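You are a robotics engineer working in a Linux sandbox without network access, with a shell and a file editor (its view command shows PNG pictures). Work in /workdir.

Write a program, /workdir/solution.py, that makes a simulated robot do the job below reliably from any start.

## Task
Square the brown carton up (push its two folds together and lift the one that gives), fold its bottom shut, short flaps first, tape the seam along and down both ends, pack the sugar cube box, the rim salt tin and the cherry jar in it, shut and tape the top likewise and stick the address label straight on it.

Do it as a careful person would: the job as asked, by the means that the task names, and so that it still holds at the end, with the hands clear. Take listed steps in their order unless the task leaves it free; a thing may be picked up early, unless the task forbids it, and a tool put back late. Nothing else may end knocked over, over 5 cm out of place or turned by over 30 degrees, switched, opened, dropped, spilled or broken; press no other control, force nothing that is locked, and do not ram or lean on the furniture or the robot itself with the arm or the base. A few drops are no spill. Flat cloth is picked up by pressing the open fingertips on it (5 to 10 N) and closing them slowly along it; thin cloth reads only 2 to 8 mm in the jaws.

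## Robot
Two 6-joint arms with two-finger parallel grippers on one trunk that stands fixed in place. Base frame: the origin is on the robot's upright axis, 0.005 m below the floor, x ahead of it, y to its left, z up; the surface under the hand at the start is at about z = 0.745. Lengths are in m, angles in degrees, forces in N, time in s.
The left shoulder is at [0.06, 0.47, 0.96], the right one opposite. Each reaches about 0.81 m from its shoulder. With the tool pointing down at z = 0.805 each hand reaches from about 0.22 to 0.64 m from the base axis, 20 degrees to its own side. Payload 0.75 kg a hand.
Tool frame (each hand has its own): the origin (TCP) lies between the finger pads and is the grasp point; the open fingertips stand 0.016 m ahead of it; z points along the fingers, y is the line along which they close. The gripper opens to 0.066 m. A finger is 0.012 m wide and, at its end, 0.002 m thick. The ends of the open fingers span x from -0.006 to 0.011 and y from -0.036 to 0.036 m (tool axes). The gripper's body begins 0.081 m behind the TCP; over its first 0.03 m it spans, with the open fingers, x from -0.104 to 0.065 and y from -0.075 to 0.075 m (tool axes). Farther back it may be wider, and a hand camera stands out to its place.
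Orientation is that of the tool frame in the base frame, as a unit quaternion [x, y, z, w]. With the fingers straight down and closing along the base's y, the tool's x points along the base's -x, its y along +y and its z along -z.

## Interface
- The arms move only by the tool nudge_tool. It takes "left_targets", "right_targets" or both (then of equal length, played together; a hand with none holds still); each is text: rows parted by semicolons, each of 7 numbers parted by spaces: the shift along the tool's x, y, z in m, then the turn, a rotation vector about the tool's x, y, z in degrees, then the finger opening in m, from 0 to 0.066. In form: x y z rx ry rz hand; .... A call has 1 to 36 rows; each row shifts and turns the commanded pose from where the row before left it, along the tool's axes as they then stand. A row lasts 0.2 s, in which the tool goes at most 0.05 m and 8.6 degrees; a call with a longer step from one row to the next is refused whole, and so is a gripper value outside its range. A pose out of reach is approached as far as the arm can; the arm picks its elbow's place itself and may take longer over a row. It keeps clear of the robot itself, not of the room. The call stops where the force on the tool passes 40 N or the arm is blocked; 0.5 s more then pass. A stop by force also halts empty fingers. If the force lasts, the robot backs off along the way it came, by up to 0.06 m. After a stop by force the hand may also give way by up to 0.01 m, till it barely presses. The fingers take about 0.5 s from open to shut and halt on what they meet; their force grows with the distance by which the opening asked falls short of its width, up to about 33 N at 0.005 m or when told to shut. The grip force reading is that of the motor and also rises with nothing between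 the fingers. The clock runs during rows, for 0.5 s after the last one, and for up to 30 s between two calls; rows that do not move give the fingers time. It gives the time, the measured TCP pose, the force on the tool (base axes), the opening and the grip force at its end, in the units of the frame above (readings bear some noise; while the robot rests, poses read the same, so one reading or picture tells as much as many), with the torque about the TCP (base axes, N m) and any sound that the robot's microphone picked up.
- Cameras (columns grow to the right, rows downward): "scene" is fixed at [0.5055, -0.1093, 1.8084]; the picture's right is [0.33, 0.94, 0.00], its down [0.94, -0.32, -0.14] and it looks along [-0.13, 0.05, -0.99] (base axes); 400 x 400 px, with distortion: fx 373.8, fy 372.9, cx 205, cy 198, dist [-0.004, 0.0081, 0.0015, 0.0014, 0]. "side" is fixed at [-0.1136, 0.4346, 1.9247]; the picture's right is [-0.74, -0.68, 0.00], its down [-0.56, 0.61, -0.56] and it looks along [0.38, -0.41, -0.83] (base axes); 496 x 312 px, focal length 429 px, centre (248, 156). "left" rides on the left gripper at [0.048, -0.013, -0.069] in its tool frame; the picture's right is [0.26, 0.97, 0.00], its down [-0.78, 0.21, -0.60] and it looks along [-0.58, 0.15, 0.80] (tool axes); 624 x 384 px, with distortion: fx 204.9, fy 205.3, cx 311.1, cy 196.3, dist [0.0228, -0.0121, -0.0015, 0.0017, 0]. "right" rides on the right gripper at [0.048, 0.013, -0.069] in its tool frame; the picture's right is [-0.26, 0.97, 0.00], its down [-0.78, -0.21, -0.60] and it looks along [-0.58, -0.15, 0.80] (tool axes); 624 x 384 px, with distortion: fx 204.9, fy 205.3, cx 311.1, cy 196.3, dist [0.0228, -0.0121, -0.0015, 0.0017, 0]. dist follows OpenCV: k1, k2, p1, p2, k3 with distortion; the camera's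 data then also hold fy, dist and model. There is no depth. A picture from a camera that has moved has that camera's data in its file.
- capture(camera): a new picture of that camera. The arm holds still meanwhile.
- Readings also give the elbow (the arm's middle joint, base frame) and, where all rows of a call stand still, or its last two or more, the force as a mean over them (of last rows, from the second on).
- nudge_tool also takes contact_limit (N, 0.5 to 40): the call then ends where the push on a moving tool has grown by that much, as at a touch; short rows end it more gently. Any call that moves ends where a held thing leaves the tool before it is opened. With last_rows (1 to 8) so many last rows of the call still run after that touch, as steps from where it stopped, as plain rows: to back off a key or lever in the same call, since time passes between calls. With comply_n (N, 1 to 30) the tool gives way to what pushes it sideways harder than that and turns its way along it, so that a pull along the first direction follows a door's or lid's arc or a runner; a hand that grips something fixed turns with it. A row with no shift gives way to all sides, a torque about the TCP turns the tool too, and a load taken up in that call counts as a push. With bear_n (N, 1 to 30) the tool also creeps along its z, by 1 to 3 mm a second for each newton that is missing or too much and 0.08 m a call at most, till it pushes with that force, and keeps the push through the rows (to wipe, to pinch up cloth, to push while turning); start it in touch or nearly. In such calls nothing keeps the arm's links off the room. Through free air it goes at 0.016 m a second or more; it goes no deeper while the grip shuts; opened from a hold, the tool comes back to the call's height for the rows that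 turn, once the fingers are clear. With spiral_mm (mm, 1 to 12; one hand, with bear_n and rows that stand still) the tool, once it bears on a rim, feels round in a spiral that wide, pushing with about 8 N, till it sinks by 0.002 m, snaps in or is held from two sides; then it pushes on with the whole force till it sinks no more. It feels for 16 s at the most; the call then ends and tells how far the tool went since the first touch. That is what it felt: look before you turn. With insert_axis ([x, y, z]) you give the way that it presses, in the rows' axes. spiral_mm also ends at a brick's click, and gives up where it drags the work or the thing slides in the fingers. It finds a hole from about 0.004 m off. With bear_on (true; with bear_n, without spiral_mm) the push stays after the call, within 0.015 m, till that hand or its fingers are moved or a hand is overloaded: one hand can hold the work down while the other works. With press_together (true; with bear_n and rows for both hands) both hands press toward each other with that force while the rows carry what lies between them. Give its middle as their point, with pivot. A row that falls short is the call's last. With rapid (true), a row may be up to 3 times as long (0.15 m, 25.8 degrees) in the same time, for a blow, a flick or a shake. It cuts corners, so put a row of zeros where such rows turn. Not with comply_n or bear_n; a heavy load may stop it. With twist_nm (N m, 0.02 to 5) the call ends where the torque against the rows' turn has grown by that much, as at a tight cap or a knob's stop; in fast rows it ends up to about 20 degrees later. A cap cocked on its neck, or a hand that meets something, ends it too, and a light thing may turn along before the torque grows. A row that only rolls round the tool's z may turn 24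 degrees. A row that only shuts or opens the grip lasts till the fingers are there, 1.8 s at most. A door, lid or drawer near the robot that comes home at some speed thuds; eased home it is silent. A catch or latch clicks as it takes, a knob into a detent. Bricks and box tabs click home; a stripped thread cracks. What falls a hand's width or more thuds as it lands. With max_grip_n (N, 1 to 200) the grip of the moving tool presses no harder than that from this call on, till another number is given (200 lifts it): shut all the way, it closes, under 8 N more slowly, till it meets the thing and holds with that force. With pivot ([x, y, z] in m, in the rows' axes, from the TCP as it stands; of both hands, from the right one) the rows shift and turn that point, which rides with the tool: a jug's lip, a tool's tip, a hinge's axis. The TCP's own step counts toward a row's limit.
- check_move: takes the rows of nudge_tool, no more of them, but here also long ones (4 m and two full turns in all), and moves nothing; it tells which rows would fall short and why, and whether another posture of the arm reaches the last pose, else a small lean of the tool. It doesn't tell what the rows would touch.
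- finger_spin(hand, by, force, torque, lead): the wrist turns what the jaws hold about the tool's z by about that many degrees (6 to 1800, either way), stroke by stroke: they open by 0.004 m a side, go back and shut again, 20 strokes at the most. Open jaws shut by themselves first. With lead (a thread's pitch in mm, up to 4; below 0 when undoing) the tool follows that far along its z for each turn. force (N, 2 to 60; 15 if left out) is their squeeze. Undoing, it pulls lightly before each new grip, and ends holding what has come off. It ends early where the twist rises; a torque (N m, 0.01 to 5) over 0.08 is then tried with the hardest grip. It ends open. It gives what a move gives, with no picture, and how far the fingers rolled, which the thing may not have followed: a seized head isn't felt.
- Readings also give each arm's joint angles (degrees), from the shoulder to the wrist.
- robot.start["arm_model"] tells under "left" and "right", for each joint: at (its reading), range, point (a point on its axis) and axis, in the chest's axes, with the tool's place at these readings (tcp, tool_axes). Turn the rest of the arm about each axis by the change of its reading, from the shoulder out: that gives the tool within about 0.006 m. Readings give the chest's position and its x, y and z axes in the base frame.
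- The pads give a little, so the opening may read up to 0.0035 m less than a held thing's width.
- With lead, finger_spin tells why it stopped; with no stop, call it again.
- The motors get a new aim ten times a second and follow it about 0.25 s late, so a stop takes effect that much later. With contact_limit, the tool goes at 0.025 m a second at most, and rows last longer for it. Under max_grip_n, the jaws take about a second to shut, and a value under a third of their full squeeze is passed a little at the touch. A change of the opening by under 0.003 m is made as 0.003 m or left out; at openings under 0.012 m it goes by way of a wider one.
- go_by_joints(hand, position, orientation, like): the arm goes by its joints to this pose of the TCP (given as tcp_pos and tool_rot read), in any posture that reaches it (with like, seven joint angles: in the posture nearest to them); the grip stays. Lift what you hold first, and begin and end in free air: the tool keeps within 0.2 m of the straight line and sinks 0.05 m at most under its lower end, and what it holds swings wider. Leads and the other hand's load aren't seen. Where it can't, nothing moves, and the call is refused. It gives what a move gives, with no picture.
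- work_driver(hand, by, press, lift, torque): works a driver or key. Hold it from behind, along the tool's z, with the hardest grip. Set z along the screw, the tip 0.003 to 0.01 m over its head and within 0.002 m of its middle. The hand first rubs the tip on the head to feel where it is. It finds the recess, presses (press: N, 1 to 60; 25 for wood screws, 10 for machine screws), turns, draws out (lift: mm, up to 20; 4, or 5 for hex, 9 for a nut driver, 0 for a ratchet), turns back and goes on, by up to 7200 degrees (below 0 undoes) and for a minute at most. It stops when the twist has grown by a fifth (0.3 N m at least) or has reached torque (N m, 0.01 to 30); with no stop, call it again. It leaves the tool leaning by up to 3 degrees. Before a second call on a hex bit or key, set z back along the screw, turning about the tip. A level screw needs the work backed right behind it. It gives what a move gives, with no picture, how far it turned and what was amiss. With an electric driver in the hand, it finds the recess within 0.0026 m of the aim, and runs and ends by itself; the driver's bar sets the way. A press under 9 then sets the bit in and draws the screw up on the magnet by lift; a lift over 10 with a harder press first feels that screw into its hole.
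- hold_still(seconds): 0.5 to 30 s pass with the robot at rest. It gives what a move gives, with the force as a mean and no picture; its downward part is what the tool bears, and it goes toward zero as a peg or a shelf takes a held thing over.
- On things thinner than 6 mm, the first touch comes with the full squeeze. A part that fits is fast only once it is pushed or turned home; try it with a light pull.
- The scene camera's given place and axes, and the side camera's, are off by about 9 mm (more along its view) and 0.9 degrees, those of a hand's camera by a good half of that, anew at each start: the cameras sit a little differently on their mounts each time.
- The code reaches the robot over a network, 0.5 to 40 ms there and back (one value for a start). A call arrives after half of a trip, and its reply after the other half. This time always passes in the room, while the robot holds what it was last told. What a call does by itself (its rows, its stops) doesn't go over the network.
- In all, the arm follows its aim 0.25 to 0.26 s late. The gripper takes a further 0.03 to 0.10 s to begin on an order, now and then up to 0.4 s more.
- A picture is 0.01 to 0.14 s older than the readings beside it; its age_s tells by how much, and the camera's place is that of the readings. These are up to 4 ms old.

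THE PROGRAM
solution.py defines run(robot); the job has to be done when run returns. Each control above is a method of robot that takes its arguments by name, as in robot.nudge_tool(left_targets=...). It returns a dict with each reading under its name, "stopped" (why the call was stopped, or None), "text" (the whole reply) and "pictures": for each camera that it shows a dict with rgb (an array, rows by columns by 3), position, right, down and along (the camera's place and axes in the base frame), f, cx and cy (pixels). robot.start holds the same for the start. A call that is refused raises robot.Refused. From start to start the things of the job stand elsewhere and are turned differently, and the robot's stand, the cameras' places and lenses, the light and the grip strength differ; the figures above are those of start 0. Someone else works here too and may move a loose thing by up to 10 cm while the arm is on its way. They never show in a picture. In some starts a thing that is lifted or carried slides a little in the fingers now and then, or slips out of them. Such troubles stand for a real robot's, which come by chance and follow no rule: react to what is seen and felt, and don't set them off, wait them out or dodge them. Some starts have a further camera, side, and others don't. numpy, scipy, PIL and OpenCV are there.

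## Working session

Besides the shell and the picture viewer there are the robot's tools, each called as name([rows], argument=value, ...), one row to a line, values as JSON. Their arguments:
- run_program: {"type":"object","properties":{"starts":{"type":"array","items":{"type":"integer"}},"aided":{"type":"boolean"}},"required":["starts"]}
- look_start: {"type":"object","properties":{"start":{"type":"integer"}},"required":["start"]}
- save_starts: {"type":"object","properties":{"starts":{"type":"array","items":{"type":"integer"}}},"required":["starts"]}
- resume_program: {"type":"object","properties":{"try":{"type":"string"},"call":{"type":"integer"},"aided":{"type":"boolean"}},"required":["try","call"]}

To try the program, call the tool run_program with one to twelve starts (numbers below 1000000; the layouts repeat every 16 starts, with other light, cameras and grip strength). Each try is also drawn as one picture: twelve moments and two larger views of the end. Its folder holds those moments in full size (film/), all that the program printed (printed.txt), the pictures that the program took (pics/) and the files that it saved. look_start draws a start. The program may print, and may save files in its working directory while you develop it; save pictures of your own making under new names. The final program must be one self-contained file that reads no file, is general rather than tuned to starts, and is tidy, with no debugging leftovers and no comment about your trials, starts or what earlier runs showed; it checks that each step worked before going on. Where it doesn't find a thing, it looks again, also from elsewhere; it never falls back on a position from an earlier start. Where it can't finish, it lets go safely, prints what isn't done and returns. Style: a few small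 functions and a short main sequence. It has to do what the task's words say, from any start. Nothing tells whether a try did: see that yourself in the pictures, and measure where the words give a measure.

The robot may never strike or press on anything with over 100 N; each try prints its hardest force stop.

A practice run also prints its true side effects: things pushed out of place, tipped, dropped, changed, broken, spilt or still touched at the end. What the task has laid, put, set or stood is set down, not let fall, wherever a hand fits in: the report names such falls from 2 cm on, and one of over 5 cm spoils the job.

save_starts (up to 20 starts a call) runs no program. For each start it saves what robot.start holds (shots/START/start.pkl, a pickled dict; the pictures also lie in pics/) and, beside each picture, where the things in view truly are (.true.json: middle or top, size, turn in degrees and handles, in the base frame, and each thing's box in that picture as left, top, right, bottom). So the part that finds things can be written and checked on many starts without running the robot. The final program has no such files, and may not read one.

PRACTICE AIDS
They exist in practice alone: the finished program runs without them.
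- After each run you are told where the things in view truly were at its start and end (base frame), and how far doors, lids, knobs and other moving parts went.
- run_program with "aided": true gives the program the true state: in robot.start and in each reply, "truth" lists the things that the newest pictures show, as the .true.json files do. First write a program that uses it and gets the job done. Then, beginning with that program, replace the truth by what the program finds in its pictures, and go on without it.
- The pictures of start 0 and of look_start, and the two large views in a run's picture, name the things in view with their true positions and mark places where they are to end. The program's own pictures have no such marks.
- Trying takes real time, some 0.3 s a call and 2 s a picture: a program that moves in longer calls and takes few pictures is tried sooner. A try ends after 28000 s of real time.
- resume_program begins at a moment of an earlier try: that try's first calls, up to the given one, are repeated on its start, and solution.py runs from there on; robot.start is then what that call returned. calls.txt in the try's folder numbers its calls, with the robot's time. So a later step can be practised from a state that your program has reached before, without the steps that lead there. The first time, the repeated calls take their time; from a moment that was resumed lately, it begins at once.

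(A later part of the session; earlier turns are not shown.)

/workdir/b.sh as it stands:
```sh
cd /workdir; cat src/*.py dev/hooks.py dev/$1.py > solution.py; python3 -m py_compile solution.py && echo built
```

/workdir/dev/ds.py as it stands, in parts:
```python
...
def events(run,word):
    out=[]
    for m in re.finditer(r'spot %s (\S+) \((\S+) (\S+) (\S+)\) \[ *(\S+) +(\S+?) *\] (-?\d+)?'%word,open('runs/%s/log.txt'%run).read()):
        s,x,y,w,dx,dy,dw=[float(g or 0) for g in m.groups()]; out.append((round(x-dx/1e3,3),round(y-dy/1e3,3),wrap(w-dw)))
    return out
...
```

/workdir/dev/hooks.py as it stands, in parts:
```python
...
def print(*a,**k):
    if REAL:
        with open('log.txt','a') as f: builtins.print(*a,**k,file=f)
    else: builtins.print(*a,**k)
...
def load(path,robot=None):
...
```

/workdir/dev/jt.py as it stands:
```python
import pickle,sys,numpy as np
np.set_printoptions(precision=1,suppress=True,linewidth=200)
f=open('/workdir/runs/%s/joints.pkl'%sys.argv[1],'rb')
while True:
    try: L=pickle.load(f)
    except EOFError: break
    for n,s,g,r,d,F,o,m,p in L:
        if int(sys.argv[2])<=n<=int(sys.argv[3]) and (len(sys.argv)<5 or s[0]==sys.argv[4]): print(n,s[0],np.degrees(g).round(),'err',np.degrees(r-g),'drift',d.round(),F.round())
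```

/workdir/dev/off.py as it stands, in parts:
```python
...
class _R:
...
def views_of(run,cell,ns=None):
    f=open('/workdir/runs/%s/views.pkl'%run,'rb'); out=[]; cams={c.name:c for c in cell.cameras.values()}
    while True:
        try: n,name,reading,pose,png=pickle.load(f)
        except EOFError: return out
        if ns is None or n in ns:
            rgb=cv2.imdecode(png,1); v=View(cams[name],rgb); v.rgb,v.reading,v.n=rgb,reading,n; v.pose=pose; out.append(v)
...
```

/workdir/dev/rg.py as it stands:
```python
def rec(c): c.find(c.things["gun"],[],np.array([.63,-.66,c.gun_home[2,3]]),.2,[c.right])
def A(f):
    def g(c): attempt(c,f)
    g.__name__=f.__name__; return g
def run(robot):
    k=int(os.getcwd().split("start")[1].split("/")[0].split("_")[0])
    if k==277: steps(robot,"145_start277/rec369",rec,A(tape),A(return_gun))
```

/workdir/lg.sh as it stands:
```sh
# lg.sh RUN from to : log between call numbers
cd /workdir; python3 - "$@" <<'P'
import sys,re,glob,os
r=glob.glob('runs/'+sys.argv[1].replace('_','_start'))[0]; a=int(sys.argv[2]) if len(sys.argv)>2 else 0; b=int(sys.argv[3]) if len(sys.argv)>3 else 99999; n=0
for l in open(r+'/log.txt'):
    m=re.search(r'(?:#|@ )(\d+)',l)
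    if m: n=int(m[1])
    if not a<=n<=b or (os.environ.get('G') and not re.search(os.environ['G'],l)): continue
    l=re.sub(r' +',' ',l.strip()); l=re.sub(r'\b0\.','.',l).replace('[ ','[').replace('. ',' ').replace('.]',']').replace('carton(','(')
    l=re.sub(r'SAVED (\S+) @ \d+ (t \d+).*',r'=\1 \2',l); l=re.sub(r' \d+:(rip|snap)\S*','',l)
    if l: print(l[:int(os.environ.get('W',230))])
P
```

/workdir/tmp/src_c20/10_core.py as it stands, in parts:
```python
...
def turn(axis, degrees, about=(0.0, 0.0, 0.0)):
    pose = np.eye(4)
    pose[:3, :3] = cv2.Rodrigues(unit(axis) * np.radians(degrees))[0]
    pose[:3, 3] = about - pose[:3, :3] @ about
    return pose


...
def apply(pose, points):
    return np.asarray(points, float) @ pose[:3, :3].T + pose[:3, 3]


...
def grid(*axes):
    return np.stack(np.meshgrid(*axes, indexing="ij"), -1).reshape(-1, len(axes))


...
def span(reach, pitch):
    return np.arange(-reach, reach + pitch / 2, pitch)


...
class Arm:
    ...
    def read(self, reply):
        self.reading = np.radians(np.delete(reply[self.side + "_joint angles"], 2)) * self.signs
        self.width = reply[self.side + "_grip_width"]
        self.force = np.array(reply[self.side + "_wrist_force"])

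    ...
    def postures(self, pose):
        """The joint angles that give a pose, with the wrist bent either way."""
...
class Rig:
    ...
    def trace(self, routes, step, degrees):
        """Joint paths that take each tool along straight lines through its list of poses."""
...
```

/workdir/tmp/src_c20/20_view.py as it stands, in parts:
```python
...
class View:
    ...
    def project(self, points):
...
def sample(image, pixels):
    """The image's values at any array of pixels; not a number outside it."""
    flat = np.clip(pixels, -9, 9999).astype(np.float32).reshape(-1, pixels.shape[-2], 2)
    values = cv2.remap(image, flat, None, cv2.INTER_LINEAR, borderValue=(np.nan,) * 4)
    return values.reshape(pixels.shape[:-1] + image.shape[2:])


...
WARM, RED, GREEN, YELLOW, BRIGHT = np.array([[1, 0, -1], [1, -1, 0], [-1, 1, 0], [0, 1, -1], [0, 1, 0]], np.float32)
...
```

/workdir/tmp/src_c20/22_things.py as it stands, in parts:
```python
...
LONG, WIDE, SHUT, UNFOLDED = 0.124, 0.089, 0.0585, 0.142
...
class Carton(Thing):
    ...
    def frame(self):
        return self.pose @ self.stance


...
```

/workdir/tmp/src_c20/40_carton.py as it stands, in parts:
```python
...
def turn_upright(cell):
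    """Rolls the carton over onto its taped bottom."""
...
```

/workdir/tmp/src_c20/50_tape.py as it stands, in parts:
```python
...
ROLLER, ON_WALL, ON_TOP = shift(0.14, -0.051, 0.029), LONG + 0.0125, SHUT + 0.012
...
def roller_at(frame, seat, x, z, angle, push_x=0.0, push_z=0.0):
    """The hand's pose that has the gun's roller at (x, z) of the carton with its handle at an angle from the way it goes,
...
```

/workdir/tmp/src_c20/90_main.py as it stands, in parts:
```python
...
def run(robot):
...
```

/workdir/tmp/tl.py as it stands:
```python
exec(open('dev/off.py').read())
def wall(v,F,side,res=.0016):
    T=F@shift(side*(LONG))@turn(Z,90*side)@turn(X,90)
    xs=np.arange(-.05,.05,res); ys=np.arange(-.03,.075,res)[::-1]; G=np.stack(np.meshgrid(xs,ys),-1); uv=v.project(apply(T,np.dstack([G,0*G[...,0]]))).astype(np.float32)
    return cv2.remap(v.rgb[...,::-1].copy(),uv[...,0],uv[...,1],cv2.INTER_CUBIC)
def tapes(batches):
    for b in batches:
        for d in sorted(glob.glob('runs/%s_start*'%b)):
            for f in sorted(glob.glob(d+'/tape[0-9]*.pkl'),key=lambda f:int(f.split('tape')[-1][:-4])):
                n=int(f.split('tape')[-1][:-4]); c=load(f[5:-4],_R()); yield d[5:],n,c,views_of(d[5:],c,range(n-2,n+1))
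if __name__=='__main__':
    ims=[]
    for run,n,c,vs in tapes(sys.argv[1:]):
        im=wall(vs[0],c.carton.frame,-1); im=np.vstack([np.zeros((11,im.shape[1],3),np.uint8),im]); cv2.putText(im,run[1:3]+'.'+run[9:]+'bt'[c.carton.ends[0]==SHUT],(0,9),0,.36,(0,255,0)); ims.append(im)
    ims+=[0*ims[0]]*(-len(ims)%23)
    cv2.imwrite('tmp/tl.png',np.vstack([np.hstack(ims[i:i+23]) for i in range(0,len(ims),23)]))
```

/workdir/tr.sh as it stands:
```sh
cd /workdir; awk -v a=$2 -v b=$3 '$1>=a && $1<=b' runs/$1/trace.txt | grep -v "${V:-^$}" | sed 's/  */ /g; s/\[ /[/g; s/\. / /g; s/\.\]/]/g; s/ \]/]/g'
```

View /workdir/tmp/tl.png

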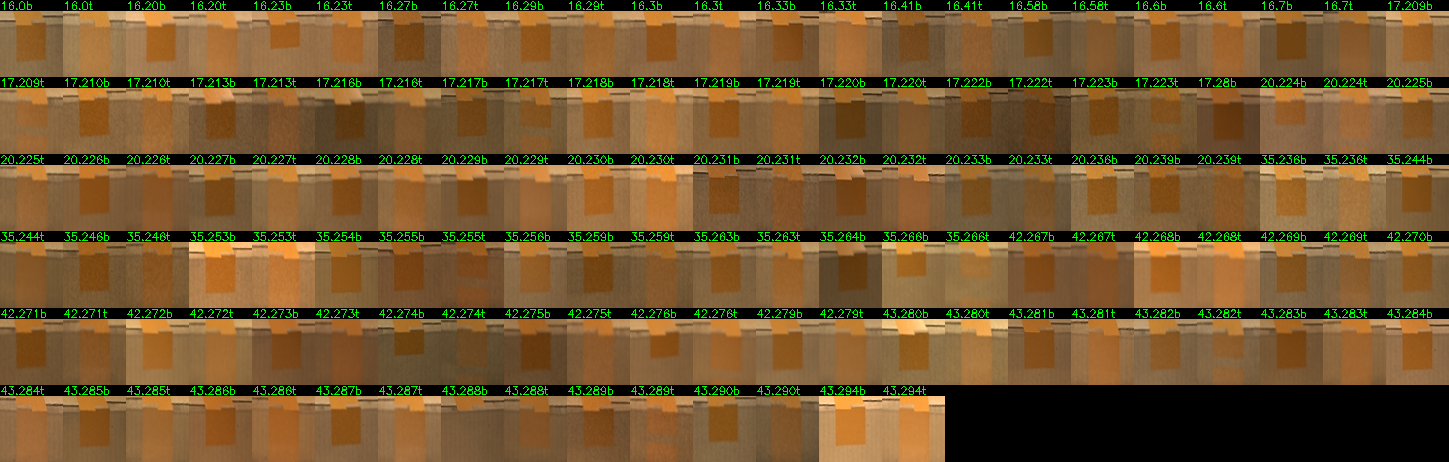

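```bash
cd /workdir && ls runs/143_start288/tape*.pkl runs/142_start274/tape*.pkl runs/135_start266/tape*.pkl runs/143_start287/tape*.pkl; for r in 143_start288 142_start274 135_start266 143_start287; do echo == $r; grep -E "gun believed|plan run_tape" runs/$r/log.txt | cut -c1-150 | sed 's/?[^;]*;//g' | head -6; done; n=$(ls runs/143_start288/tape*.pkl | head -1 | tr -dc '0-9\n' | cut -c7-); W=130 sh lg.sh 143_288 $((n-45)) $n | grep run_ta; sh tr.sh 143_start288 $((n-32)) $((n-12)); grep -n "gun believed" -B6 dev/hooks.py | cut -c1-330
```

```text
runs/135_start266/tape348.pkl
runs/135_start266/tape797.pkl
runs/142_start274/tape289.pkl
runs/142_start274/tape688.pkl
runs/143_start287/tape294.pkl
runs/143_start287/tape646.pkl
runs/143_start288/tape400.pkl
runs/143_start288/tape731.pkl
== 143_start288
 plan run_tape 0s room 15 [(0.384 -0.232 -43) 118 0]
 plan run_tape 0s room 12 [(0.405 -0.204 -54) 118 0]
== 142_start274
 plan run_tape 0s room 15 [(0.406 -0.177 -49) 118 0]
 plan run_tape 0s room 9 [(0.392 -0.172 -54) 118 0]
== 135_start266
 plan run_tape 0s room 15 [(0.401 -0.209 -53) 118 0]
 plan run_tape 0s room 15 [(0.426 -0.178 -45) 118 0]
== 143_start287
 plan run_tape 0s room 15 [(0.412 -0.181 -45) 118 0]
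 plan run_tape 0s room 10 [(0.411 -0.170 -53) 118 0]
#360 run_ta r[1 - -5] err [5 -3 2] yaw -2.3 roll 0 tilt .0 th 92 fl 90 90 90 90 | 0 ? 1 ?
#365 run_ta r[-1 -2 11] err [5 -3 2] yaw -2.4 roll -0 tilt .0 th 92 fl 90 90 90 90 | 0 ? 2 0
#369 run_ta l[ - 2] err [5 -3 2] yaw -2.4 roll -0 tilt -.0 th 92 fl 90 90 90 90 | 0 ? ? 0
#375 run_ta r[-4 -4 -2] err [5 -1 2] yaw -2.5 roll 0 tilt -.0 th 92 fl 90 90 90 90 | 0 ? ? 2
#378 run_ta r[- -2 -3] err [5 - 2] yaw -2.5 roll 0 tilt -.0 th 92 fl 90 90 90 90 | 0 ? ? 2
#380 run_ta r[-1 -1 -3] err [5 - 2] yaw -2.5 roll 0 tilt -.0 th 92 fl 90 90 90 90 | 0 ? ? 2
#384 run_ta l[- 1 -5] err [5 - 2] yaw -2.5 roll 0 tilt -.0 th 92 fl 90 90 90 90 | 0 ? ? 2
368 run_tape l[404 -150 958] e[-0.1 -0.5 2.3] f[5 -6 7] w0.0 r[433 -264 1148] e[-2.2 -0.4 11.7] f[12 3 12] w21.8
370 bear l[405 -149 958] e[1.1 0.4 2.1] f[0 -1 14] w0.0 r[432 -264 1147] e[-2.4 -0.5 10.9] f[11 4 11] w21.8
371 bear l[406 -149 958] e[2.3 1.1 1.9] f[11 -14 25] w0.0 r[432 -264 1147] e[-2.7 0.1 10.9] f[12 4 11] w21.8
374 run_tape r[173 -28 999] e[-5.5 -0 -2.1] f[-4 4 2] w23.1
377 run_tape r[200 -51 1058] e[-1.5 -1.3 -3.5] f[2 -16 -9] w22.4
379 run_tape r[426 -258 1194] e[-1 -0.3 -3.2] f[-13 -6 -17] w22.4
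381 bear l[406 -148 958] e[2.1 2.1 2.1] f[-3 4 14] w0.0
382 bear l[406 -147 958] e[2 2.3 2.1] f[-2 6 6] w0.0
383 run_tape l[399 -124 997] e[0.5 0.7 -5.2] f[12 -18 -3] w0.0
385 rise l[399 -124 997] e[0.5 0.7 -5.2] f[13 -18 -2] w0.0 r[427 -257 1194] e[-0.6 -0 -3.2] f[-13 -5 -18] w22.4
386 swing l[399 -124 997] e[0.5 0.7 -5.2] f[13 -18 -4] w0.0 r[361 -626 1159] e[-1.3 -0 -0.8] f[10 -7 2] w21.8
387 descend l[399 -124 997] e[0.5 0.7 -5.2] f[12 -18 -3] w0.0 r[367 -635 866] e[-4.7 -0.7 -5.2] f[-7 10 1] w21.8
```

```bash
cd /workdir && grep -rn "gun believed" dev/*.py m.sh | cut -c1-120; sed -n 1,70p dev/hooks.py | cut -c1-420; cat m.sh | cut -c1-300; cat dev/rr.py | cut -c1-250
```

```text
# ================= DEV HOOKS
import pickle, os, sys, traceback, time, builtins
np.set_printoptions(precision=3, suppress=True, linewidth=220)
REAL='/runs/' in os.getcwd()
def print(*a,**k):
    if REAL:
        with open('log.txt','a') as f: builtins.print(*a,**k,file=f)
    else: builtins.print(*a,**k)
class Spy:
    def __init__(s, robot): s.r=robot; s.start=robot.start; s.Refused=robot.Refused; s.n=0; s.H=[]; s.T={}; s.seen(robot.start); s.t=0
    def seen(s,o):
        for t in o.get('truth') or []: s.T[t['name']]=dict(t,n=s.n)
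    def __getattr__(s,name):
        f=getattr(s.r,name)
        def call(**kw):
            try: o=f(**kw)
            except s.Refused as e: s.refused=getattr(s.__dict__,'refused',0)+1; raise
            s.n+=1; s.seen(o); s.H+=['%d:'%s.n+l[7:11] for l in o['text'].split('\n') if l.startswith('heard')]; s.t=o.get('time_s',s.t)
            ex=[l for l in o['text'].split('\n') if not l.startswith(('left_','right_','chest','time_s','taken','left joints','right joints','stops so','stopped in','heard: rip','heard: snap'))]
            if ex or o['stopped']: print('  #%d'%s.n,name,o['stopped'],' | '.join(ex)[:260])
            return o
        return call
def wrap(d,p=360.): return (d+p/2)%p-p/2
def fmt(o):
    if isinstance(o,Thing): return o.name.split()[-1]+fmt(o.pose)
    if isinstance(o,np.ndarray) and o.shape==(4,4): return '(%.3f %.3f %.0f)'%(o[0,3],o[1,3],yaw_of(o))
    if isinstance(o,(tuple,list)): return '['+' '.join(map(fmt,o))+']'
    return '%.3g'%o if isinstance(o,(float,np.floating)) else getattr(o,'__name__',str(o))
def show(rig,*arms,tag=''):
    for a in arms: print('#%d %s %s at'%(rig.robot.n,tag,a.side[0]),a.pose[:3,3],'err',((a.pose-a.aim)[:3,3]*1e3).round(1),'w %.4f'%a.width)
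_possible=possible
def possible(cell,motion,options,things,least):
    t=time.time(); o=_possible(cell,motion,options,things,least)
    if o: r=Rehearsal(cell,things,-1); motion(r,*o)
    print(' ?%s %.0fs'%(motion.__name__,time.time()-t),*([fmt(o).replace('carton',''),why(cell,motion,o,things) if 'why' in globals() else 'room %.0f'%(r.room*1e3)] if o else ['no']),end=';'); return o
_choose=choose
def choose(cell,motion,options,things,*a):
    t=time.time(); o=_choose(cell,motion,options,things,*a); r=Rehearsal(cell,things,-1); motion(r,*o)
    print(' plan %s %.0fs room %.0f'%(motion.__name__,time.time()-t,r.room*1e3),fmt(o)); return o
def true_frame(T,age=99999,now=0):
    g=lambda n:(lambda t:t if t and now-t['n']<age else None)(T.get('brown carton '+n if n else 'brown carton'))
    th=[g(n)['now'] for n in('left wall','right wall') if g(n)]+[180-g(n)['now'] for n in ['back wall'] if g(n)]; th=np.radians(th[0]) if th else np.pi/2
    w=np.array([np.cos(th),np.sin(th),0]); n=np.array([np.sin(th),-np.cos(th),0])
    M={'front':(-.085*w-.002*Y,-Y,.0555),'back':(.085*w+.002*Y,Y,.0555),'left':(-.12*X-.002*n,-n,.0515),'right':(.12*X+.002*n,n,.0515)}; a=[];b=[]
    for k,(p,o,h) in M.items():
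        t=g('' if k=='front' else k+' wall')
        if t: a.append(p); b.append(t['centre'])
        for e,s in(('bottom',1),('top',-1)):
            t=g('%s %s flap'%(k,e))
            if t: a.append(p+s*h*Z); b.append(t['pivot'])
    if len(a)<3: return None,0,''
    a,b=np.array(a),np.array(b); R_=Rotation.align_vectors(b-b.mean(0),a-a.mean(0))[0].as_matrix(); K=shift(*(b.mean(0)-R_@a.mean(0))); K[:3,:3]=R_
    fl=' | '.join(' '.join('%d'%g('%s %s flap'%(k,e))['now'] if g('%s %s flap'%(k,e)) else '?' for k in('left','right','front','back')) for e in('bottom','top'))
    return K,np.degrees(th),fl
def report(cell,tag,age=4):
    r=cell.robot; K,th,fl=true_frame(r.T,age,r.n); c=cell.carton; txt=''
    if K is not None:
        if isinstance(c,Carton):
            E=inverse(c.pose)@K; d=E[:3,3]-c.stance[:3,3]; txt='err %s yaw %.1f roll %.0f tilt %.1f'%((d*1e3).round(),yaw_of(E),np.degrees(np.arctan2(E[2,1],E[2,2])),np.degrees(E[2,0]))
        else:
            t=r.T['brown carton']; txt='err %s yaw %.1f'%(((apply(inverse(c.pose),t['centre'])-[0,0,.002])*1e3).round(),t['yaw']+90-yaw_of(c.pose))
        txt+=' th %.0f fl %s'%(th,fl)
    print('#%d'%r.n,tag,txt,*r.H); r.H=[]
def fingers(cell,tag,*arms):
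    if not(REAL and isinstance(cell,Cell)): return
    r=cell.robot; r.capture(camera='side' if 'side' in CAMS else 'scene'); K,th,fl=true_frame(r.T,1,r.n)
    if K is None: return print(tag,'unseen')
    E=inverse(cell.carton.pose)@K
    print('#%d'%r.n,tag,'roll %.0f th %.0f'%(np.degrees(np.arctan2(E[2,1],E[2,2])),th),*['%s%s f%.0f'%(a.side[0],(apply(inverse(K)@a.pose,[(0,s*a.width/2,.016) for s in ((-1,1) if a.width>.005 else [0])])*1e3).round().ravel(),np.linalg.norm(a.force)) for a in arms],'lag %.0f'%(1e3*sum(abs((a.aim-a.pose)[:3,3]@K[:3,0]) for a in arms)))
# m.sh 'RUN/pkl:step,step' ... : one resume program for several starts ([X=extra code])
cd /workdir; python3 - "$@" <<'P' > dev/rg.py
import sys,os
print(os.environ.get('X',''))
print('def A(f):\n    def g(c): attempt(c,f)\n    g.__name__=f.__name__; return g')
print('def run(robot):\n    k=int(os.getcwd().split("start")[1].split("/")[0].split("_")[0])')
for a in sys.argv[1:]:
    p,s=a.split(':'); p=p.replace('_','_start',1); print('    if k==%s: steps(robot,"%s",%s)'%(p.split('start')[1].split('/')[0],p,s))
P
sh b.sh rg
def _logged(f):
    def g(cell):
        try: f(cell)
        except Failed as e:
            print('\nFAILED',e,[x.name for x in traceback.extract_tb(e.__traceback__)][1:]); peek(cell); save(cell,'fail%d'%cell.robot.n); raise
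        save(cell,'%s%d'%(f.__name__,cell.robot.n))
    return g
_names={f.__name__ for _,*fs in JOB for f in fs}|{'survey'}
for _n in _names: globals()[_n]=_logged(globals()[_n])
JOB=[(w,*[globals()[f.__name__] for f in fs]) for w,*fs in JOB]
_run=run
def run(robot):
    spy=Spy(robot); SPY[:]=[spy]; CAMS[:]=list(robot.start['pictures']); _run(spy)
```

```bash
cd /workdir && grep -n "believed" -B7 -A3 dev/hooks.py | cut -c1-400; for r in 143_start288 142_start274 135_start266 143_start287 143_start285; do echo == $r; grep -E "believed" runs/$r/log.txt | cut -c1-130 | head -6; done; grep -n "trace.txt" -B8 -A3 dev/hooks.py | cut -c1-300
```

```text
159-    if not(REAL and isinstance(cell,Cell)): return
160-    r=cell.robot
161-    for cam in ['side']*('side' in CAMS)+['scene','right']:
162-        r.capture(camera=cam); t=r.T.get('red tape gun')
163-        if t and t['n']==r.n: break
164-    else: return print('gun unseen')
165-    I=GUN_GRASP@inverse(cell.right.pose); a=apply(I,t['centre']); d=a-apply(I,t['handles'][0])
166:    S=GUN_GRASP@cell.right.held; print('#%d gun'%r.n,tag,'believed',(apply(S,(0,0,.029))*1e3).round(),'%.1f'%np.degrees(np.arcsin(S[2,0])),'true',(a*1e3).round(),'in %.1f out %.1f w %.1f'%(np.degrees(np.arctan2(d[1],np.hypot(d[0],d[2])))-11.2,np.degrees(np.arctan2(d[2],d[0])),cell.right.width*1e3))
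167-def good_true(cell,tag,good,pose):
168-    if not(REAL and isinstance(cell,Cell)): return
169-    r=cell.robot
== 143_start288
#351 gun  believed [ 6. -0. 24.] -14.5 true [ 4. -6. 27.] in -1.5 out -14.2 w 21.8
#358 gun  believed [ 6. -0. 24.] -14.2 true [ 4.  1. 31.] in -0.7 out -14.4 w 21.8
#683 gun  believed [ 4. -0. 25.] -14.2 true [ 1. -6. 27.] in -0.8 out -14.4 w 21.8
#689 gun  believed [ 4. -0. 25.] -14.1 true [ 1.  2. 31.] in -0.7 out -14.4 w 21.8
== 142_start274
#240 gun  believed [ 5. -0. 19.] -16.2 true [-4. -8. 18.] in -1.5 out -16.7 w 22.0
#246 gun  believed [ 5. -0. 20.] -16.2 true [ 8. -0. 26.] in -1.0 out -16.2 w 22.0
#639 gun  believed [ 7. -0. 25.] -13.8 true [-1. -7. 23.] in -0.8 out -14.6 w 22.0
#645 gun  believed [ 8. -0. 25.] -13.6 true [ 9. -2. 32.] in -1.1 out -13.5 w 22.0
== 135_start266
#300 gun  believed [ 2. -0. 28.] 0.1 true [ 6. -4. 23.] in -0.6 out -0.6 w 21.8
#306 gun  believed [ 1. -0. 28.] -0.5 true [ 5.  6. 23.] in -0.4 out -0.6 w 21.8
#749 gun  believed [ 2. -0. 27.] -0.0 true [ 6. -5. 22.] in -0.5 out -0.4 w 21.8
#755 gun  believed [ 2. -0. 14.] -19.4 true [ 3.  6. 12.] in -1.4 out -19.2 w 21.8
== 143_start287
#246 gun  believed [ 6. -0. 17.] -16.8 true [ 3. -6. 19.] in -1.5 out -17.6 w 21.8
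#252 gun  believed [ 6. -0. 17.] -16.7 true [ 6.  1. 22.] in -1.9 out -17.0 w 21.8
#599 gun  believed [-1. -0. 28.] -5.1 true [-4. -7. 30.] in -1.4 out -5.4 w 21.8
#605 gun  believed [-2. -0. 16.] -18.3 true [-4.  2. 21.] in -1.2 out -18.3 w 21.8
== 143_start285
#287 gun  believed [ 7. -0. 19.] -16.9 true [ 8.  2. 18.] in -0.5 out -17.1 w 21.7
#294 gun  believed [ 7. -0. 19.] -16.8 true [ 6. -5. 12.] in -0.0 out -17.2 w 21.7
#667 gun  believed [10. -0. 16.] -17.2 true [11.  1. 16.] in -0.6 out -17.4 w 21.7
#674 gun  believed [ 9. -0. 16.] -17.1 true [ 9. -5. 12.] in -0.5 out -17.4 w 21.7
#754 gun  believed [10. -0. 16.] -17.2 true [11.  1. 17.] in -0.9 out -17.5 w 21.7
#761 gun  believed [ 9. -0. 16.] -17.1 true [ 8. -6. 11.] in -0.3 out -17.8 w 21.7
74-    c.pose=place(*K[:2,3],c.pose[2,3],yaw_of(K)); cell.carton=c; report(cell,'TL',1); return c
75-def peek(cell,tag='',*arms):
76-    if REAL and isinstance(cell,Cell):
77-        cell.robot.capture(camera='side' if 'side' in CAMS else 'scene'); report(cell,'  '+tag+' '+' '.join(a.side[0]+str((((inverse(cell.carton.pose)@a.pose)-(inverse(cell.carton.pose)@a.aim))[:3,3]*1e3).round()) for a in arms),1)
78-_play=Rig.play
79-def play(s,paths,**o):
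80-    def tr():
81-        if REAL:
82:            with open('trace.txt','a') as f: builtins.print(s.robot.n,[x.name for x in traceback.extract_stack() if x.name not in('play','tr','move','<module>')][-1][:12],*['%s%s e%s f%s w%.1f'%(a.side[0],(a.pose[:3,3]*1e3).round().astype(int),((a.pose-a.aim)[:3,3]*1e3).round(1),a.force.round().a
83-            with open('joints.pkl','ab') as f: pickle.dump([(s.robot.n,a.side,a.goal,a.reading,a.drift,a.force,a.offset,a.load[0],a.push) for a in paths],f)
84-    try: _play(s,paths,**o)
85-    finally: tr()
```

```bash
cd /workdir && cat > tmp/tl2.py <<'E'
__name__='x'; exec(open('tmp/tl.py').read())
ims=[]
for b in sys.argv[1:]:
    for d in sorted(glob.glob('runs/%s_start*'%b)):
        for f in glob.glob(d+'/turn_upright[0-9]*.pkl'):
            n=int(f.split('upright')[-1][:-4]); c=load(f[5:-4],_R()); vs=views_of(d[5:],c,range(n-2,n+1)); run=d[5:]
            im=wall(vs[1],c.carton.frame@turn(X,180),1); im=np.vstack([np.zeros((11,im.shape[1],3),np.uint8),im]); cv2.putText(im,run[1:3]+'.'+run[9:],(0,9),0,.36,(0,255,0)); ims.append(im)
ims+=[0*ims[0]]*(-len(ims)%23)
cv2.imwrite('tmp/tl.png',np.vstack([np.hstack(ims[i:i+23]) for i in range(0,len(ims),23)]))
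E
python3 tmp/tl2.py 116 117 120 135 142 143; W=150 G='FAILED|stop|force' sh lg.sh 143_285 660 860 | head -12; sh tr.sh 143_start285 684 735 | cut -c1-140; python3 dev/jt.py 143_start285 688 730 r | head -12 | cut -c1-200
```

```text
#690 nudge_tool stopped in row 20 (right hand): the force on the tool passed its limit at 40 N (the readings are from after the stop); the commanded p
#697 nudge_tool stopped in row 3 (right hand): the force on the tool passed its limit at 40 N (the readings are from after the stop); the commanded po
#701 nudge_tool stopped in row 3 (right hand): the force on the tool passed its limit at 40 N (the readings are from after the stop); the commanded po
#706 nudge_tool stopped in row 2 (right hand): the force on the tool passed its limit at 40 N (the readings are from after the stop); the commanded po
#710 nudge_tool stopped in row 3 (right hand): the force on the tool passed its limit at 40 N (the readings are from after the stop); the commanded po
FAILED a move was cut short ['tape', 'perform', 'run_tape', 'move', 'move', 'play', 'play', 'require']
#715 nudge_tool stopped in row 4 (right hand): the force on the tool passed its limit at 40 N (the readings are from after the stop); the commanded po
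#777 nudge_tool stopped in row 19 (right hand): the force on the tool passed its limit at 40 N (the readings are from after the stop); the commanded p
#785 nudge_tool stopped in row 3 (right hand): the force on the tool passed its limit at 40 N (the readings are from after the stop); the commanded po
#789 nudge_tool stopped in row 3 (right hand): the force on the tool passed its limit at 40 N (the readings are from after the stop); the commanded po
#793 nudge_tool stopped in row 3 (right hand): the force on the tool passed its limit at 40 N (the readings are from after the stop); the commanded po
#797 nudge_tool stopped in row 3 (right hand): the force on the tool passed its limit at 40 N (the readings are from after the stop); the commanded po
684 run_tape l[430 -97 869] e[0.6 0.2 2.8] f[3 -3 5] w0.0 r[434 -219 1062] e[1.5 -1.8 11.6] f[-4 -4 0] w21.7
686 bear l[431 -97 868] e[1.6 0.7 1.8] f[4 -3 17] w0.0 r[434 -219 1062] e[1.5 -1.8 11.6] f[-3 -4 -1] w21.7
687 bear l[430 -97 868] e[0.7 0.4 2.3] f[-4 2 25] w0.0 r[434 -219 1062] e[1.5 -1.8 11.6] f[-3 -4 0] w21.7
695 run_tape r[224 72 923] e[-4.1 2.6 8.2] f[-3 -1 1] w22.4
713 run_tape r[227 65 921] e[-0.1 0.1 0.9] f[1 -22 -6] w22.4
724 rise r[228 56 1158] e[0.9 1.7 -1.9] f[0 1 -11] w22.0
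726 swing r[362 -611 1162] e[-0.8 -1.1 1.5] f[9 -8 2] w21.7
727 descend r[370 -618 864] e[-1.3 -0 -0.4] f[-8 8 2] w21.7
729 swing r[377 -624 767] e[2.2 -2.8 2.8] f[-9 6 7] w21.7
730 jaws r[376 -624 765] e[1.5 -3.1 0.8] f[-4 2 6] w45.8
731 put_back r[371 -620 866] e[-0.3 -1.8 0.8] f[10 -7 -7] w45.8
732 jaws r[371 -619 867] e[-1 -1.3 2.1] f[10 -8 -8] w45.8
733 let_go r[350 -616 898] e[-0.3 -0.1 2] f[13 -7 -5] w45.8
734 rise r[341 -608 1162] e[-1.5 -0 2] f[-2 -4 -8] w45.8
735 swing r[359 -387 1165] e[-4.1 0.3 4.6] f[0 -4 -7] w45.8
695 r [ 91.  68.  36. -72. 104.  33.] err [ 0.4 -0.9 -0.1  0.1 -0.2  0.8] drift [-1.  1. -1. -0. -1.  1.] [-3. -1.  1.]
713 r [ 91.  62.  43. -67. 101.  39.] err [ 0.   0.  -0.2  0.   0.1 -0.2] drift [0. 0. 0. 0. 0. 0.] [  1. -22.  -6.]
724 r [ 91.  43.  28. -67. 101.  39.] err [-0.   0.3  0.  -0.3 -0.3  0. ] drift [ 0. -1. -1. -1. -1.  0.] [  0.   1. -11.]
726 r [-39. -41. 142. 113.  24.  33.] err [-0.8  0.  -0.2 -1.1  0.9  0.2] drift [-1. -1.  1.  1. -1. -1.] [ 9. -8.  2.]
727 r [-39.   0. 148. 113.  24.  33.] err [ 0.  -0.2  0.1 -0.4 -0.3  0. ] drift [-1.  1. -1.  1. -1. -1.] [-8.  8.  2.]
729 r [-39.  23. 140. 113.  24.  33.] err [-0.3 -0.3 -0.2  0.1  0.3  0.1] drift [-1.  1. -1.  1. -1. -1.] [-9.  6.  7.]
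730 r [-39.  23. 140. 113.  24.  33.] err [-0.2  0.  -0.2  0.9 -0.  -0.7] drift [-1.  1. -1.  1. -1. -1.] [-4.  2.  6.]
```

View /workdir/tmp/tl.png

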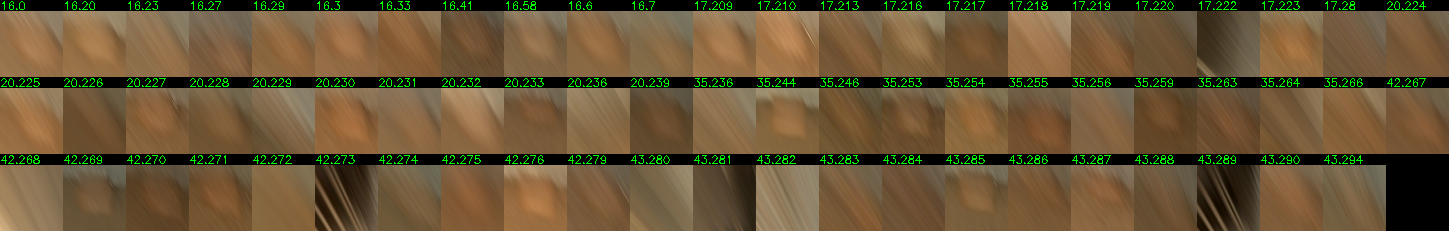

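```bash
cd /workdir && cat > tmp/tl3.py <<'E'
__name__='x'; exec(open('tmp/tl.py').read())
out=[];El=[]
for run,n,c,vs in tapes(['116','117','120','135','142','143']):
    F=c.carton.frame; v=vs[0]; o=[]
    for zs in ((.036,.042),(.026,.031),(.014,.02)):
        t=lambda ys:np.nanmean(sample(v.tone,v.project(apply(F,grid([-LONG],ys,zs))))@WARM)
        o.append(t(span(.012,.006))-t([-.06,-.05,-.042,.042,.05,.06]))
    out.append((o,run[1:3]+'.'+run[9:]+'bt'[c.carton.ends[0]==SHUT]))
    if int(run[:3])>=135:
        R=c.right; q=[(R.postures(roller_at(F,R.held,*s)) or [np.zeros(6)])[0][2]-R.offset[2] for s in [(-0.13, ON_TOP, 45), (-0.141, 0.064, 25),(-0.142, 0.04, 22),(-ON_WALL, .015, 22, 4.5),(-0.142, .015, 40)]]
        El.append((np.degrees(q).round().astype(int).tolist(),out[-1][1],fmt(F)))
out.sort(); print(*['%s %s'%(n,(np.array(o)*100).round().astype(int)) for o,n in out[:9]+out[65:66]],sep='; ')
out.sort(key=lambda o:o[0][2]/max(o[0][0],.1)); print(*['%s %s'%(n,(np.array(o)*100).round().astype(int)) for o,n in out[:18]],sep='; ')
El.sort(key=lambda e:min(e[0])); print(*El[:8],sep='\n'); print([min(e[0]) for e in El])
E
python3 tmp/tl3.py; grep -h "stopped in" runs/143_start285/log.txt | cut -c1-50 | awk '{printf "%s:%s ",$1,$6}'; grep -h "stopped in" runs/143_start285/log.txt | head -1 | cut -c100-400
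```

```text
43.288b [0 0 0]; 43.280t [25 23 21]; 17.216t [28 24 22]; 17.213t [30 29 24]; 20.232t [30 29 27]; 16.33t [31 30 28]; 20.229t [31 27 26]; 17.220t [33 30 28]; 42.268t [35 32 30]; 20.224b [65 62 33]
43.288b [0 0 0]; 35.266b [85 82 18]; 17.223t [58 56 20]; 42.274b [98 95 39]; 35.255t [56 54 25]; 35.266t [36 33 16]; 20.224b [65 62 33]; 16.23b [82 80 45]; 17.209t [42 37 28]; 43.289t [39 35 27]; 42.276b [92 91 66]; 43.282t [50 46 37]; 17.217t [62 57 47]; 17.216t [28 24 22]; 17.213t [30 29 24]; 43.280t [25 23 21]; 20.229t [31 27 26]; 42.268t [35 32 30]
([64, 38, 34, 39, 61], '42.275t', '(0.392 -0.175 -55)')
([65, 40, 36, 41, 62], '43.285t', '(0.394 -0.176 -54)')
([67, 41, 37, 42, 63], '42.272t', '(0.387 -0.177 -55)')
([65, 41, 39, 43, 63], '42.269t', '(0.414 -0.176 -53)')
([65, 42, 39, 44, 63], '42.271t', '(0.419 -0.171 -53)')
([67, 44, 41, 45, 64], '42.268t', '(0.390 -0.180 -54)')
([66, 44, 42, 46, 64], '42.276t', '(0.413 -0.175 -53)')
([69, 47, 44, 48, 66], '42.274t', '(0.395 -0.176 -54)')
[34, 36, 37, 39, 39, 41, 42, 44, 45, 46, 47, 47, 48, 49, 50, 52, 54, 56, 59, 59, 60, 64, 64, 65, 65, 65, 65, 66, 66, 67, 67, 68, 68, 68, 69, 69, 69, 69, 70, 72, 72, 72, 73, 73, 75, 77, 77, 81, 83, 84, 84, 84, 85, 85, 85, 86, 86, 87, 87, 88, 88, 88, 89, 92]
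#690:20 #697:3 #701:3 #706:2 #710:3 #715:4 #777:19 #785:3 #789:3 #793:3 #797:3 #802:4 #863:19 #871:3 #875:3 #879:3 he readings are from after the stop); the commanded pose is now the measured one 
```

```bash
cd /workdir && cat > tmp/tl4.py <<'E'
__name__='x'; exec(open('tmp/tl.py').read())
import re
out=[]
for run,n,c,vs in tapes(sys.argv[1:]):
    F=c.carton.frame; v=vs[0]; zs=np.arange(.05,-.03,-.002)
    t=lambda ys,z:np.nanmean(sample(v.tone,v.project(apply(F,grid([-LONG],ys,[z]))))@WARM)
    p=np.array([t(span(.012,.006),z)-t([-.06,-.05,-.042,.042,.05,.06],z) for z in zs]); ref=max(p[4:8].mean(),.2); i=np.flatnonzero(p[3:]<.6*ref); L=58.5-1e3*zs[3+i[0]] if len(i) else 99
    lines=[l for l in open('runs/%s/log.txt'%run) if re.match(r'#\d+',l) and n-70<int(re.match(r'#(\d+)',l)[1])<=n]
    rt=[l for l in lines if 'run_ta r[' in l]; g=[l for l in lines if 'believed' in l]
    tr=[l for l in open('runs/%s/trace.txt'%run) if n-70<int(l.split()[0])<=n and 'run_tape r' in l]
    if len(rt)<5 or not g: continue
    nums=lambda s:[float(x) for x in re.findall(r'-?\d+\.?\d*',s)]
    a=nums(rt[-3]); G=nums(g[-1]); w=[float(l.split(' w')[-1]) for l in tr[-4:-1]]
    if len(a)<8: a+=[np.nan]*5
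    out.append((L,run[1:3]+'.'+run[9:]+'bt'[c.carton.ends[0]==SHUT],a[1],a[3],a[4],a[6],a[7],G[5]-G[1],G[6],G[4],*w,c.right.offset[3]*57.3,c.right.offset[4]*57.3,c.right.offset[5]*57.3))
out.sort(); print('L name lagx lagz errx errz yaw gunx guny droop w.. off345')
for o in out[:17]: print('%3d %-8s'%o[:2],*['%5.1f'%x for x in o[2:]])
A=np.array([o[2:] for o in out[17:]]); print('rest mean   ',*['%5.1f'%x for x in np.nanmean(A,0)]); print('rest sd     ',*['%5.1f'%x for x in np.nanstd(A,0)]); print([int(o[0]) for o in out if o[1][-1]=='b'])
E
python3 tmp/tl4.py 116 117 120 135 142 143
```

```text
L name lagx lagz errx errz yaw gunx guny droop w.. off345
 14 43.288b   -4.0  -2.0   5.0   2.0  -2.5  -2.0   1.0 -14.2  21.8  23.1  22.4   3.3   0.1  -1.5
 38 17.223t   -4.0   1.0   3.0  -2.0   0.1  -2.0  -0.0   0.8  21.7  21.7  21.7   1.1  -0.3   0.8
 38 35.266b   -7.0   4.0   6.0  -5.0  -0.1   4.0   6.0  -0.5  21.8  21.8  21.8   0.1   1.6  -3.1
 40 35.255t   -7.0   6.0   1.0  -3.0  -1.0   2.0   1.0  -0.4  21.6  21.6  21.6   1.0  -0.3   0.6
 40 35.266t   -9.0   8.0   6.0  -6.0  -0.4   1.0   6.0 -19.4  21.8  22.0  22.0   0.1   1.6  -3.1
 40 42.274b   -6.0   7.0   2.0  -2.0   0.2   3.0  -0.0 -16.2  22.0  22.4  21.6   1.9  -2.0  -4.0
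 42 16.23b    -7.0   4.0   4.0  -1.0   0.5  -1.0   1.0  -0.9  21.7  21.7  21.7   1.8   1.2   2.9
 42 20.224b   -6.0   2.0   5.0   2.0  -0.1  -3.0  -1.0 -19.1  21.8  22.8  22.4   3.4   0.1  -1.6
 44 17.209t   -6.0   4.0   1.0  -2.0   0.1   0.0  -3.0   0.7  21.8  21.8  21.8   1.1  -0.8  -0.3
 44 17.217t   -4.0   3.0   2.0  -2.0  -0.3  -1.0  -0.0   0.2  21.8  21.8  21.8   0.6  -0.8  -0.6
 44 42.276b   -4.0   4.0  -1.0  -1.0  -0.2  -2.0  -3.0 -14.2  21.9  23.1  22.4   0.4   1.5  -1.7
 44 43.282t   -4.0   8.0   6.0  -4.0  -0.0   2.0   4.0   1.6  21.6  21.8  21.8   0.2   1.5  -3.2
 44 43.289t   -8.0   9.0  -0.0  -2.0   0.5   2.0  -3.0 -15.7  21.7  22.0  22.0   1.1  -0.8  -0.2
 54 16.58b    -6.0   4.0   7.0  -4.0  -0.4   1.0   6.0   0.3  21.8  21.8  21.8   0.1   1.5  -2.9
 54 43.290b   -5.0   3.0  -1.0  -1.0  -0.2   2.0  -3.0 -16.6  21.9  22.8  22.0   1.8  -2.1  -4.1
 58 17.223b   -3.0   1.0   3.0  -2.0  -0.3   0.0  -0.0  -0.4  22.0  22.0   1.1  -0.3   0.8
 58 20.239b   -8.0   2.0   5.0  -4.0  -0.5   3.0   4.0 -19.3  21.6  23.0  21.8   1.0  -0.3   0.9Traceback (most recent call last):
  File "/workdir/tmp/tl4.py", line 18, in <module>
    A=np.array([o[2:] for o in out[17:]]); print('rest mean   ',*['%5.1f'%x for x in np.nanmean(A,0)]); print('rest sd     ',*['%5.1f'%x for x in np.nanstd(A,0)]); print([int(o[0]) for o in out if o[1][-1]=='b'])
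ValueError: setting an array element with a sequence. The requested array has an inhomogeneous shape after 1 dimensions. The detected shape was (109,) + inhomogeneous part.
```

```bash
cd /workdir && for r in 143_start288 120_start224 135_start266 142_start274 143_start287 143_start285; do echo "== $r"; grep -E "run_ta" runs/$r/log.txt | grep -E "rip|snap" | sed -E 's/ err .* \| [^ ]+ [^ ]+ [^ ]+ [^ ]+//' | tr -s ' ' | tr '\n' ';' | cut -c1-620; echo; done; cat lg.sh | cut -c1-300; sed -n '/^def steps/,/^def /p' dev/hooks.py | cut -c1-250; grep -n "run_ta\|Cell.move\|Rig.move" dev/hooks.py | cut -c1-300; ls runs/143_start288/shut*.pkl runs/143_start285/shut*.pkl
```

```text
== 143_start288
#365 run_ta r[-1. -2. 11.] 363:rip, 364:rip,;#375 run_ta r[-4. -4. -2.] 372:rip,;#378 run_ta r[-0. -2. -3.] 376:snap;#696 run_ta r[ 2. 1. 10.] 694:rip, 695:rip;#706 run_ta r[-4. -1. -1.] 701:rip 703:rip, 705:rip,;#709 run_ta r[-1. 2. -4.] 707:snap;

== 120_start224
#361 run_ta r[ 2. -1. -4.] 360:rip;#366 run_ta r[-0. -1. 12.] 364:rip, 365:rip,;#376 run_ta r[-6. -2. 2.] 373:rip, 375:rip;#379 run_ta r[-3. -1. 1.] 377:snap;#727 run_ta r[ 2. -0. 11.] 725:rip, 726:rip,;#737 run_ta r[-5. -3. 4.] 734:rip, 736:rip;#740 run_ta r[0. 0. 1.] 738:rip,;

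== 135_start266
#313 run_ta r[-0. -1. 10.] 311:rip, 312:rip,;#323 run_ta r[-7. -5. 4.] 320:rip, 322:rip;#326 run_ta r[-3. -3. 1.] 324:snap;#757 run_ta r[ 1. -5. -1.] 756:rip;#762 run_ta r[ 0. -3. 11.] 760:rip, 761:rip,;#772 run_ta r[-9. -6. 8.] 769:rip, 771:rip;#775 run_ta r[-1. -4. 5.] 773:snap;

== 142_start274
#253 run_ta r[ 2. 0. 11.] 251:rip, 252:rip,;#263 run_ta r[-6. 0. 7.] 260:rip, 262:rip;#266 run_ta r[-2. 1. 5.] 264:snap;#652 run_ta r[ 2. -1. 11.] 650:rip, 651:rip,;#662 run_ta r[-5. -3. -4.] 659:rip, 661:rip,;#665 run_ta r[-2. -0. -2.] 663:snap;

== 143_start287
#259 run_ta r[ 0. -2. 10.] 257:rip, 258:rip,;#269 run_ta r[-8. -5. 1.] 264:rip 266:rip, 268:rip,;#272 run_ta r[-1. -2. 0.] 270:snap;#607 run_ta r[ 2. -0. -5.] 606:rip;#612 run_ta r[ 3. 1. 11.] 610:rip, 611:rip,;#622 run_ta r[-7. 1. 4.] 619:rip, 621:rip;#625 run_ta r[ 1. 4. -0.] 623:rip,;

== 143_start285
#301 run_ta r[ 2. 1. 12.] 299:rip, 300:rip,;#311 run_ta r[-6. 1. 2.] 308:rip, 310:rip,;#314 run_ta r[-0. 3. -1.] 312:snap;#681 run_ta r[ 3. 0. 12.] 679:rip, 680:rip,;#696 run_ta r[-4. -2. 8.] 688:rip, 690:rip;#768 run_ta r[ 2. -1. 13.] 766:rip, 767:rip,;#784 run_ta r[-6. -4. 4.] 775:rip, 777:rip 782:rip;#854 run_ta r[ 0. -1. 12.] 852:rip, 853:rip,;#870 run_ta r[-6. -3. 6.] 861:rip, 863:rip;#909 run_ta r[ 0. -0. 2.] 871:rip 904:snap;

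# lg.sh RUN from to : log between call numbers
cd /workdir; python3 - "$@" <<'P'
import sys,re,glob,os
r=glob.glob('runs/'+sys.argv[1].replace('_','_start'))[0]; a=int(sys.argv[2]) if len(sys.argv)>2 else 0; b=int(sys.argv[3]) if len(sys.argv)>3 else 99999; n=0
for l in open(r+'/log.txt'):
    m=re.search(r'(?:#|@ )(\d+)',l)
    if m: n=int(m[1])
    if not a<=n<=b or (os.environ.get('G') and not re.search(os.environ['G'],l)): continue
    l=re.sub(r' +',' ',l.strip()); l=re.sub(r'\b0\.','.',l).replace('[ ','[').replace('. ',' ').replace('.]',']').replace('carton(','(')
    l=re.sub(r'SAVED (\S+) @ \d+ (t \d+).*',r'=\1 \2',l); l=re.sub(r' \d+:(rip|snap)\S*','',l)
    if l: print(l[:int(os.environ.get('W',230))])
P
def steps(robot,path,*todo):
    cell=begin(robot,path)
    try:
        for f in todo: f(cell); save(cell,'%s%d'%(f.__name__.strip('<>'),cell.robot.n))
    except Failed as e: print('FAILED',e,[f.name for f in traceback.extract_tb(e.__traceback__)][1:]); peek(cell); save(cell,'fail')
def begin(robot,path=None):
175:_move=Rig.move
180:        if n in('reach','open_flat'*(fr.f_locals.get('angle',116) in (76,92,116) or 'ALL' in globals()),'bend_past_square','press_front_flap','run_tape') or n=='crease_short_flaps' and routes is fr.f_locals['folding']: peek(s,n[:6],*routes)
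182:Rig.move=move
runs/143_start285/shut262.pkl
runs/143_start285/shut655.pkl
runs/143_start288/shut326.pkl
runs/143_start288/shut671.pkl
```

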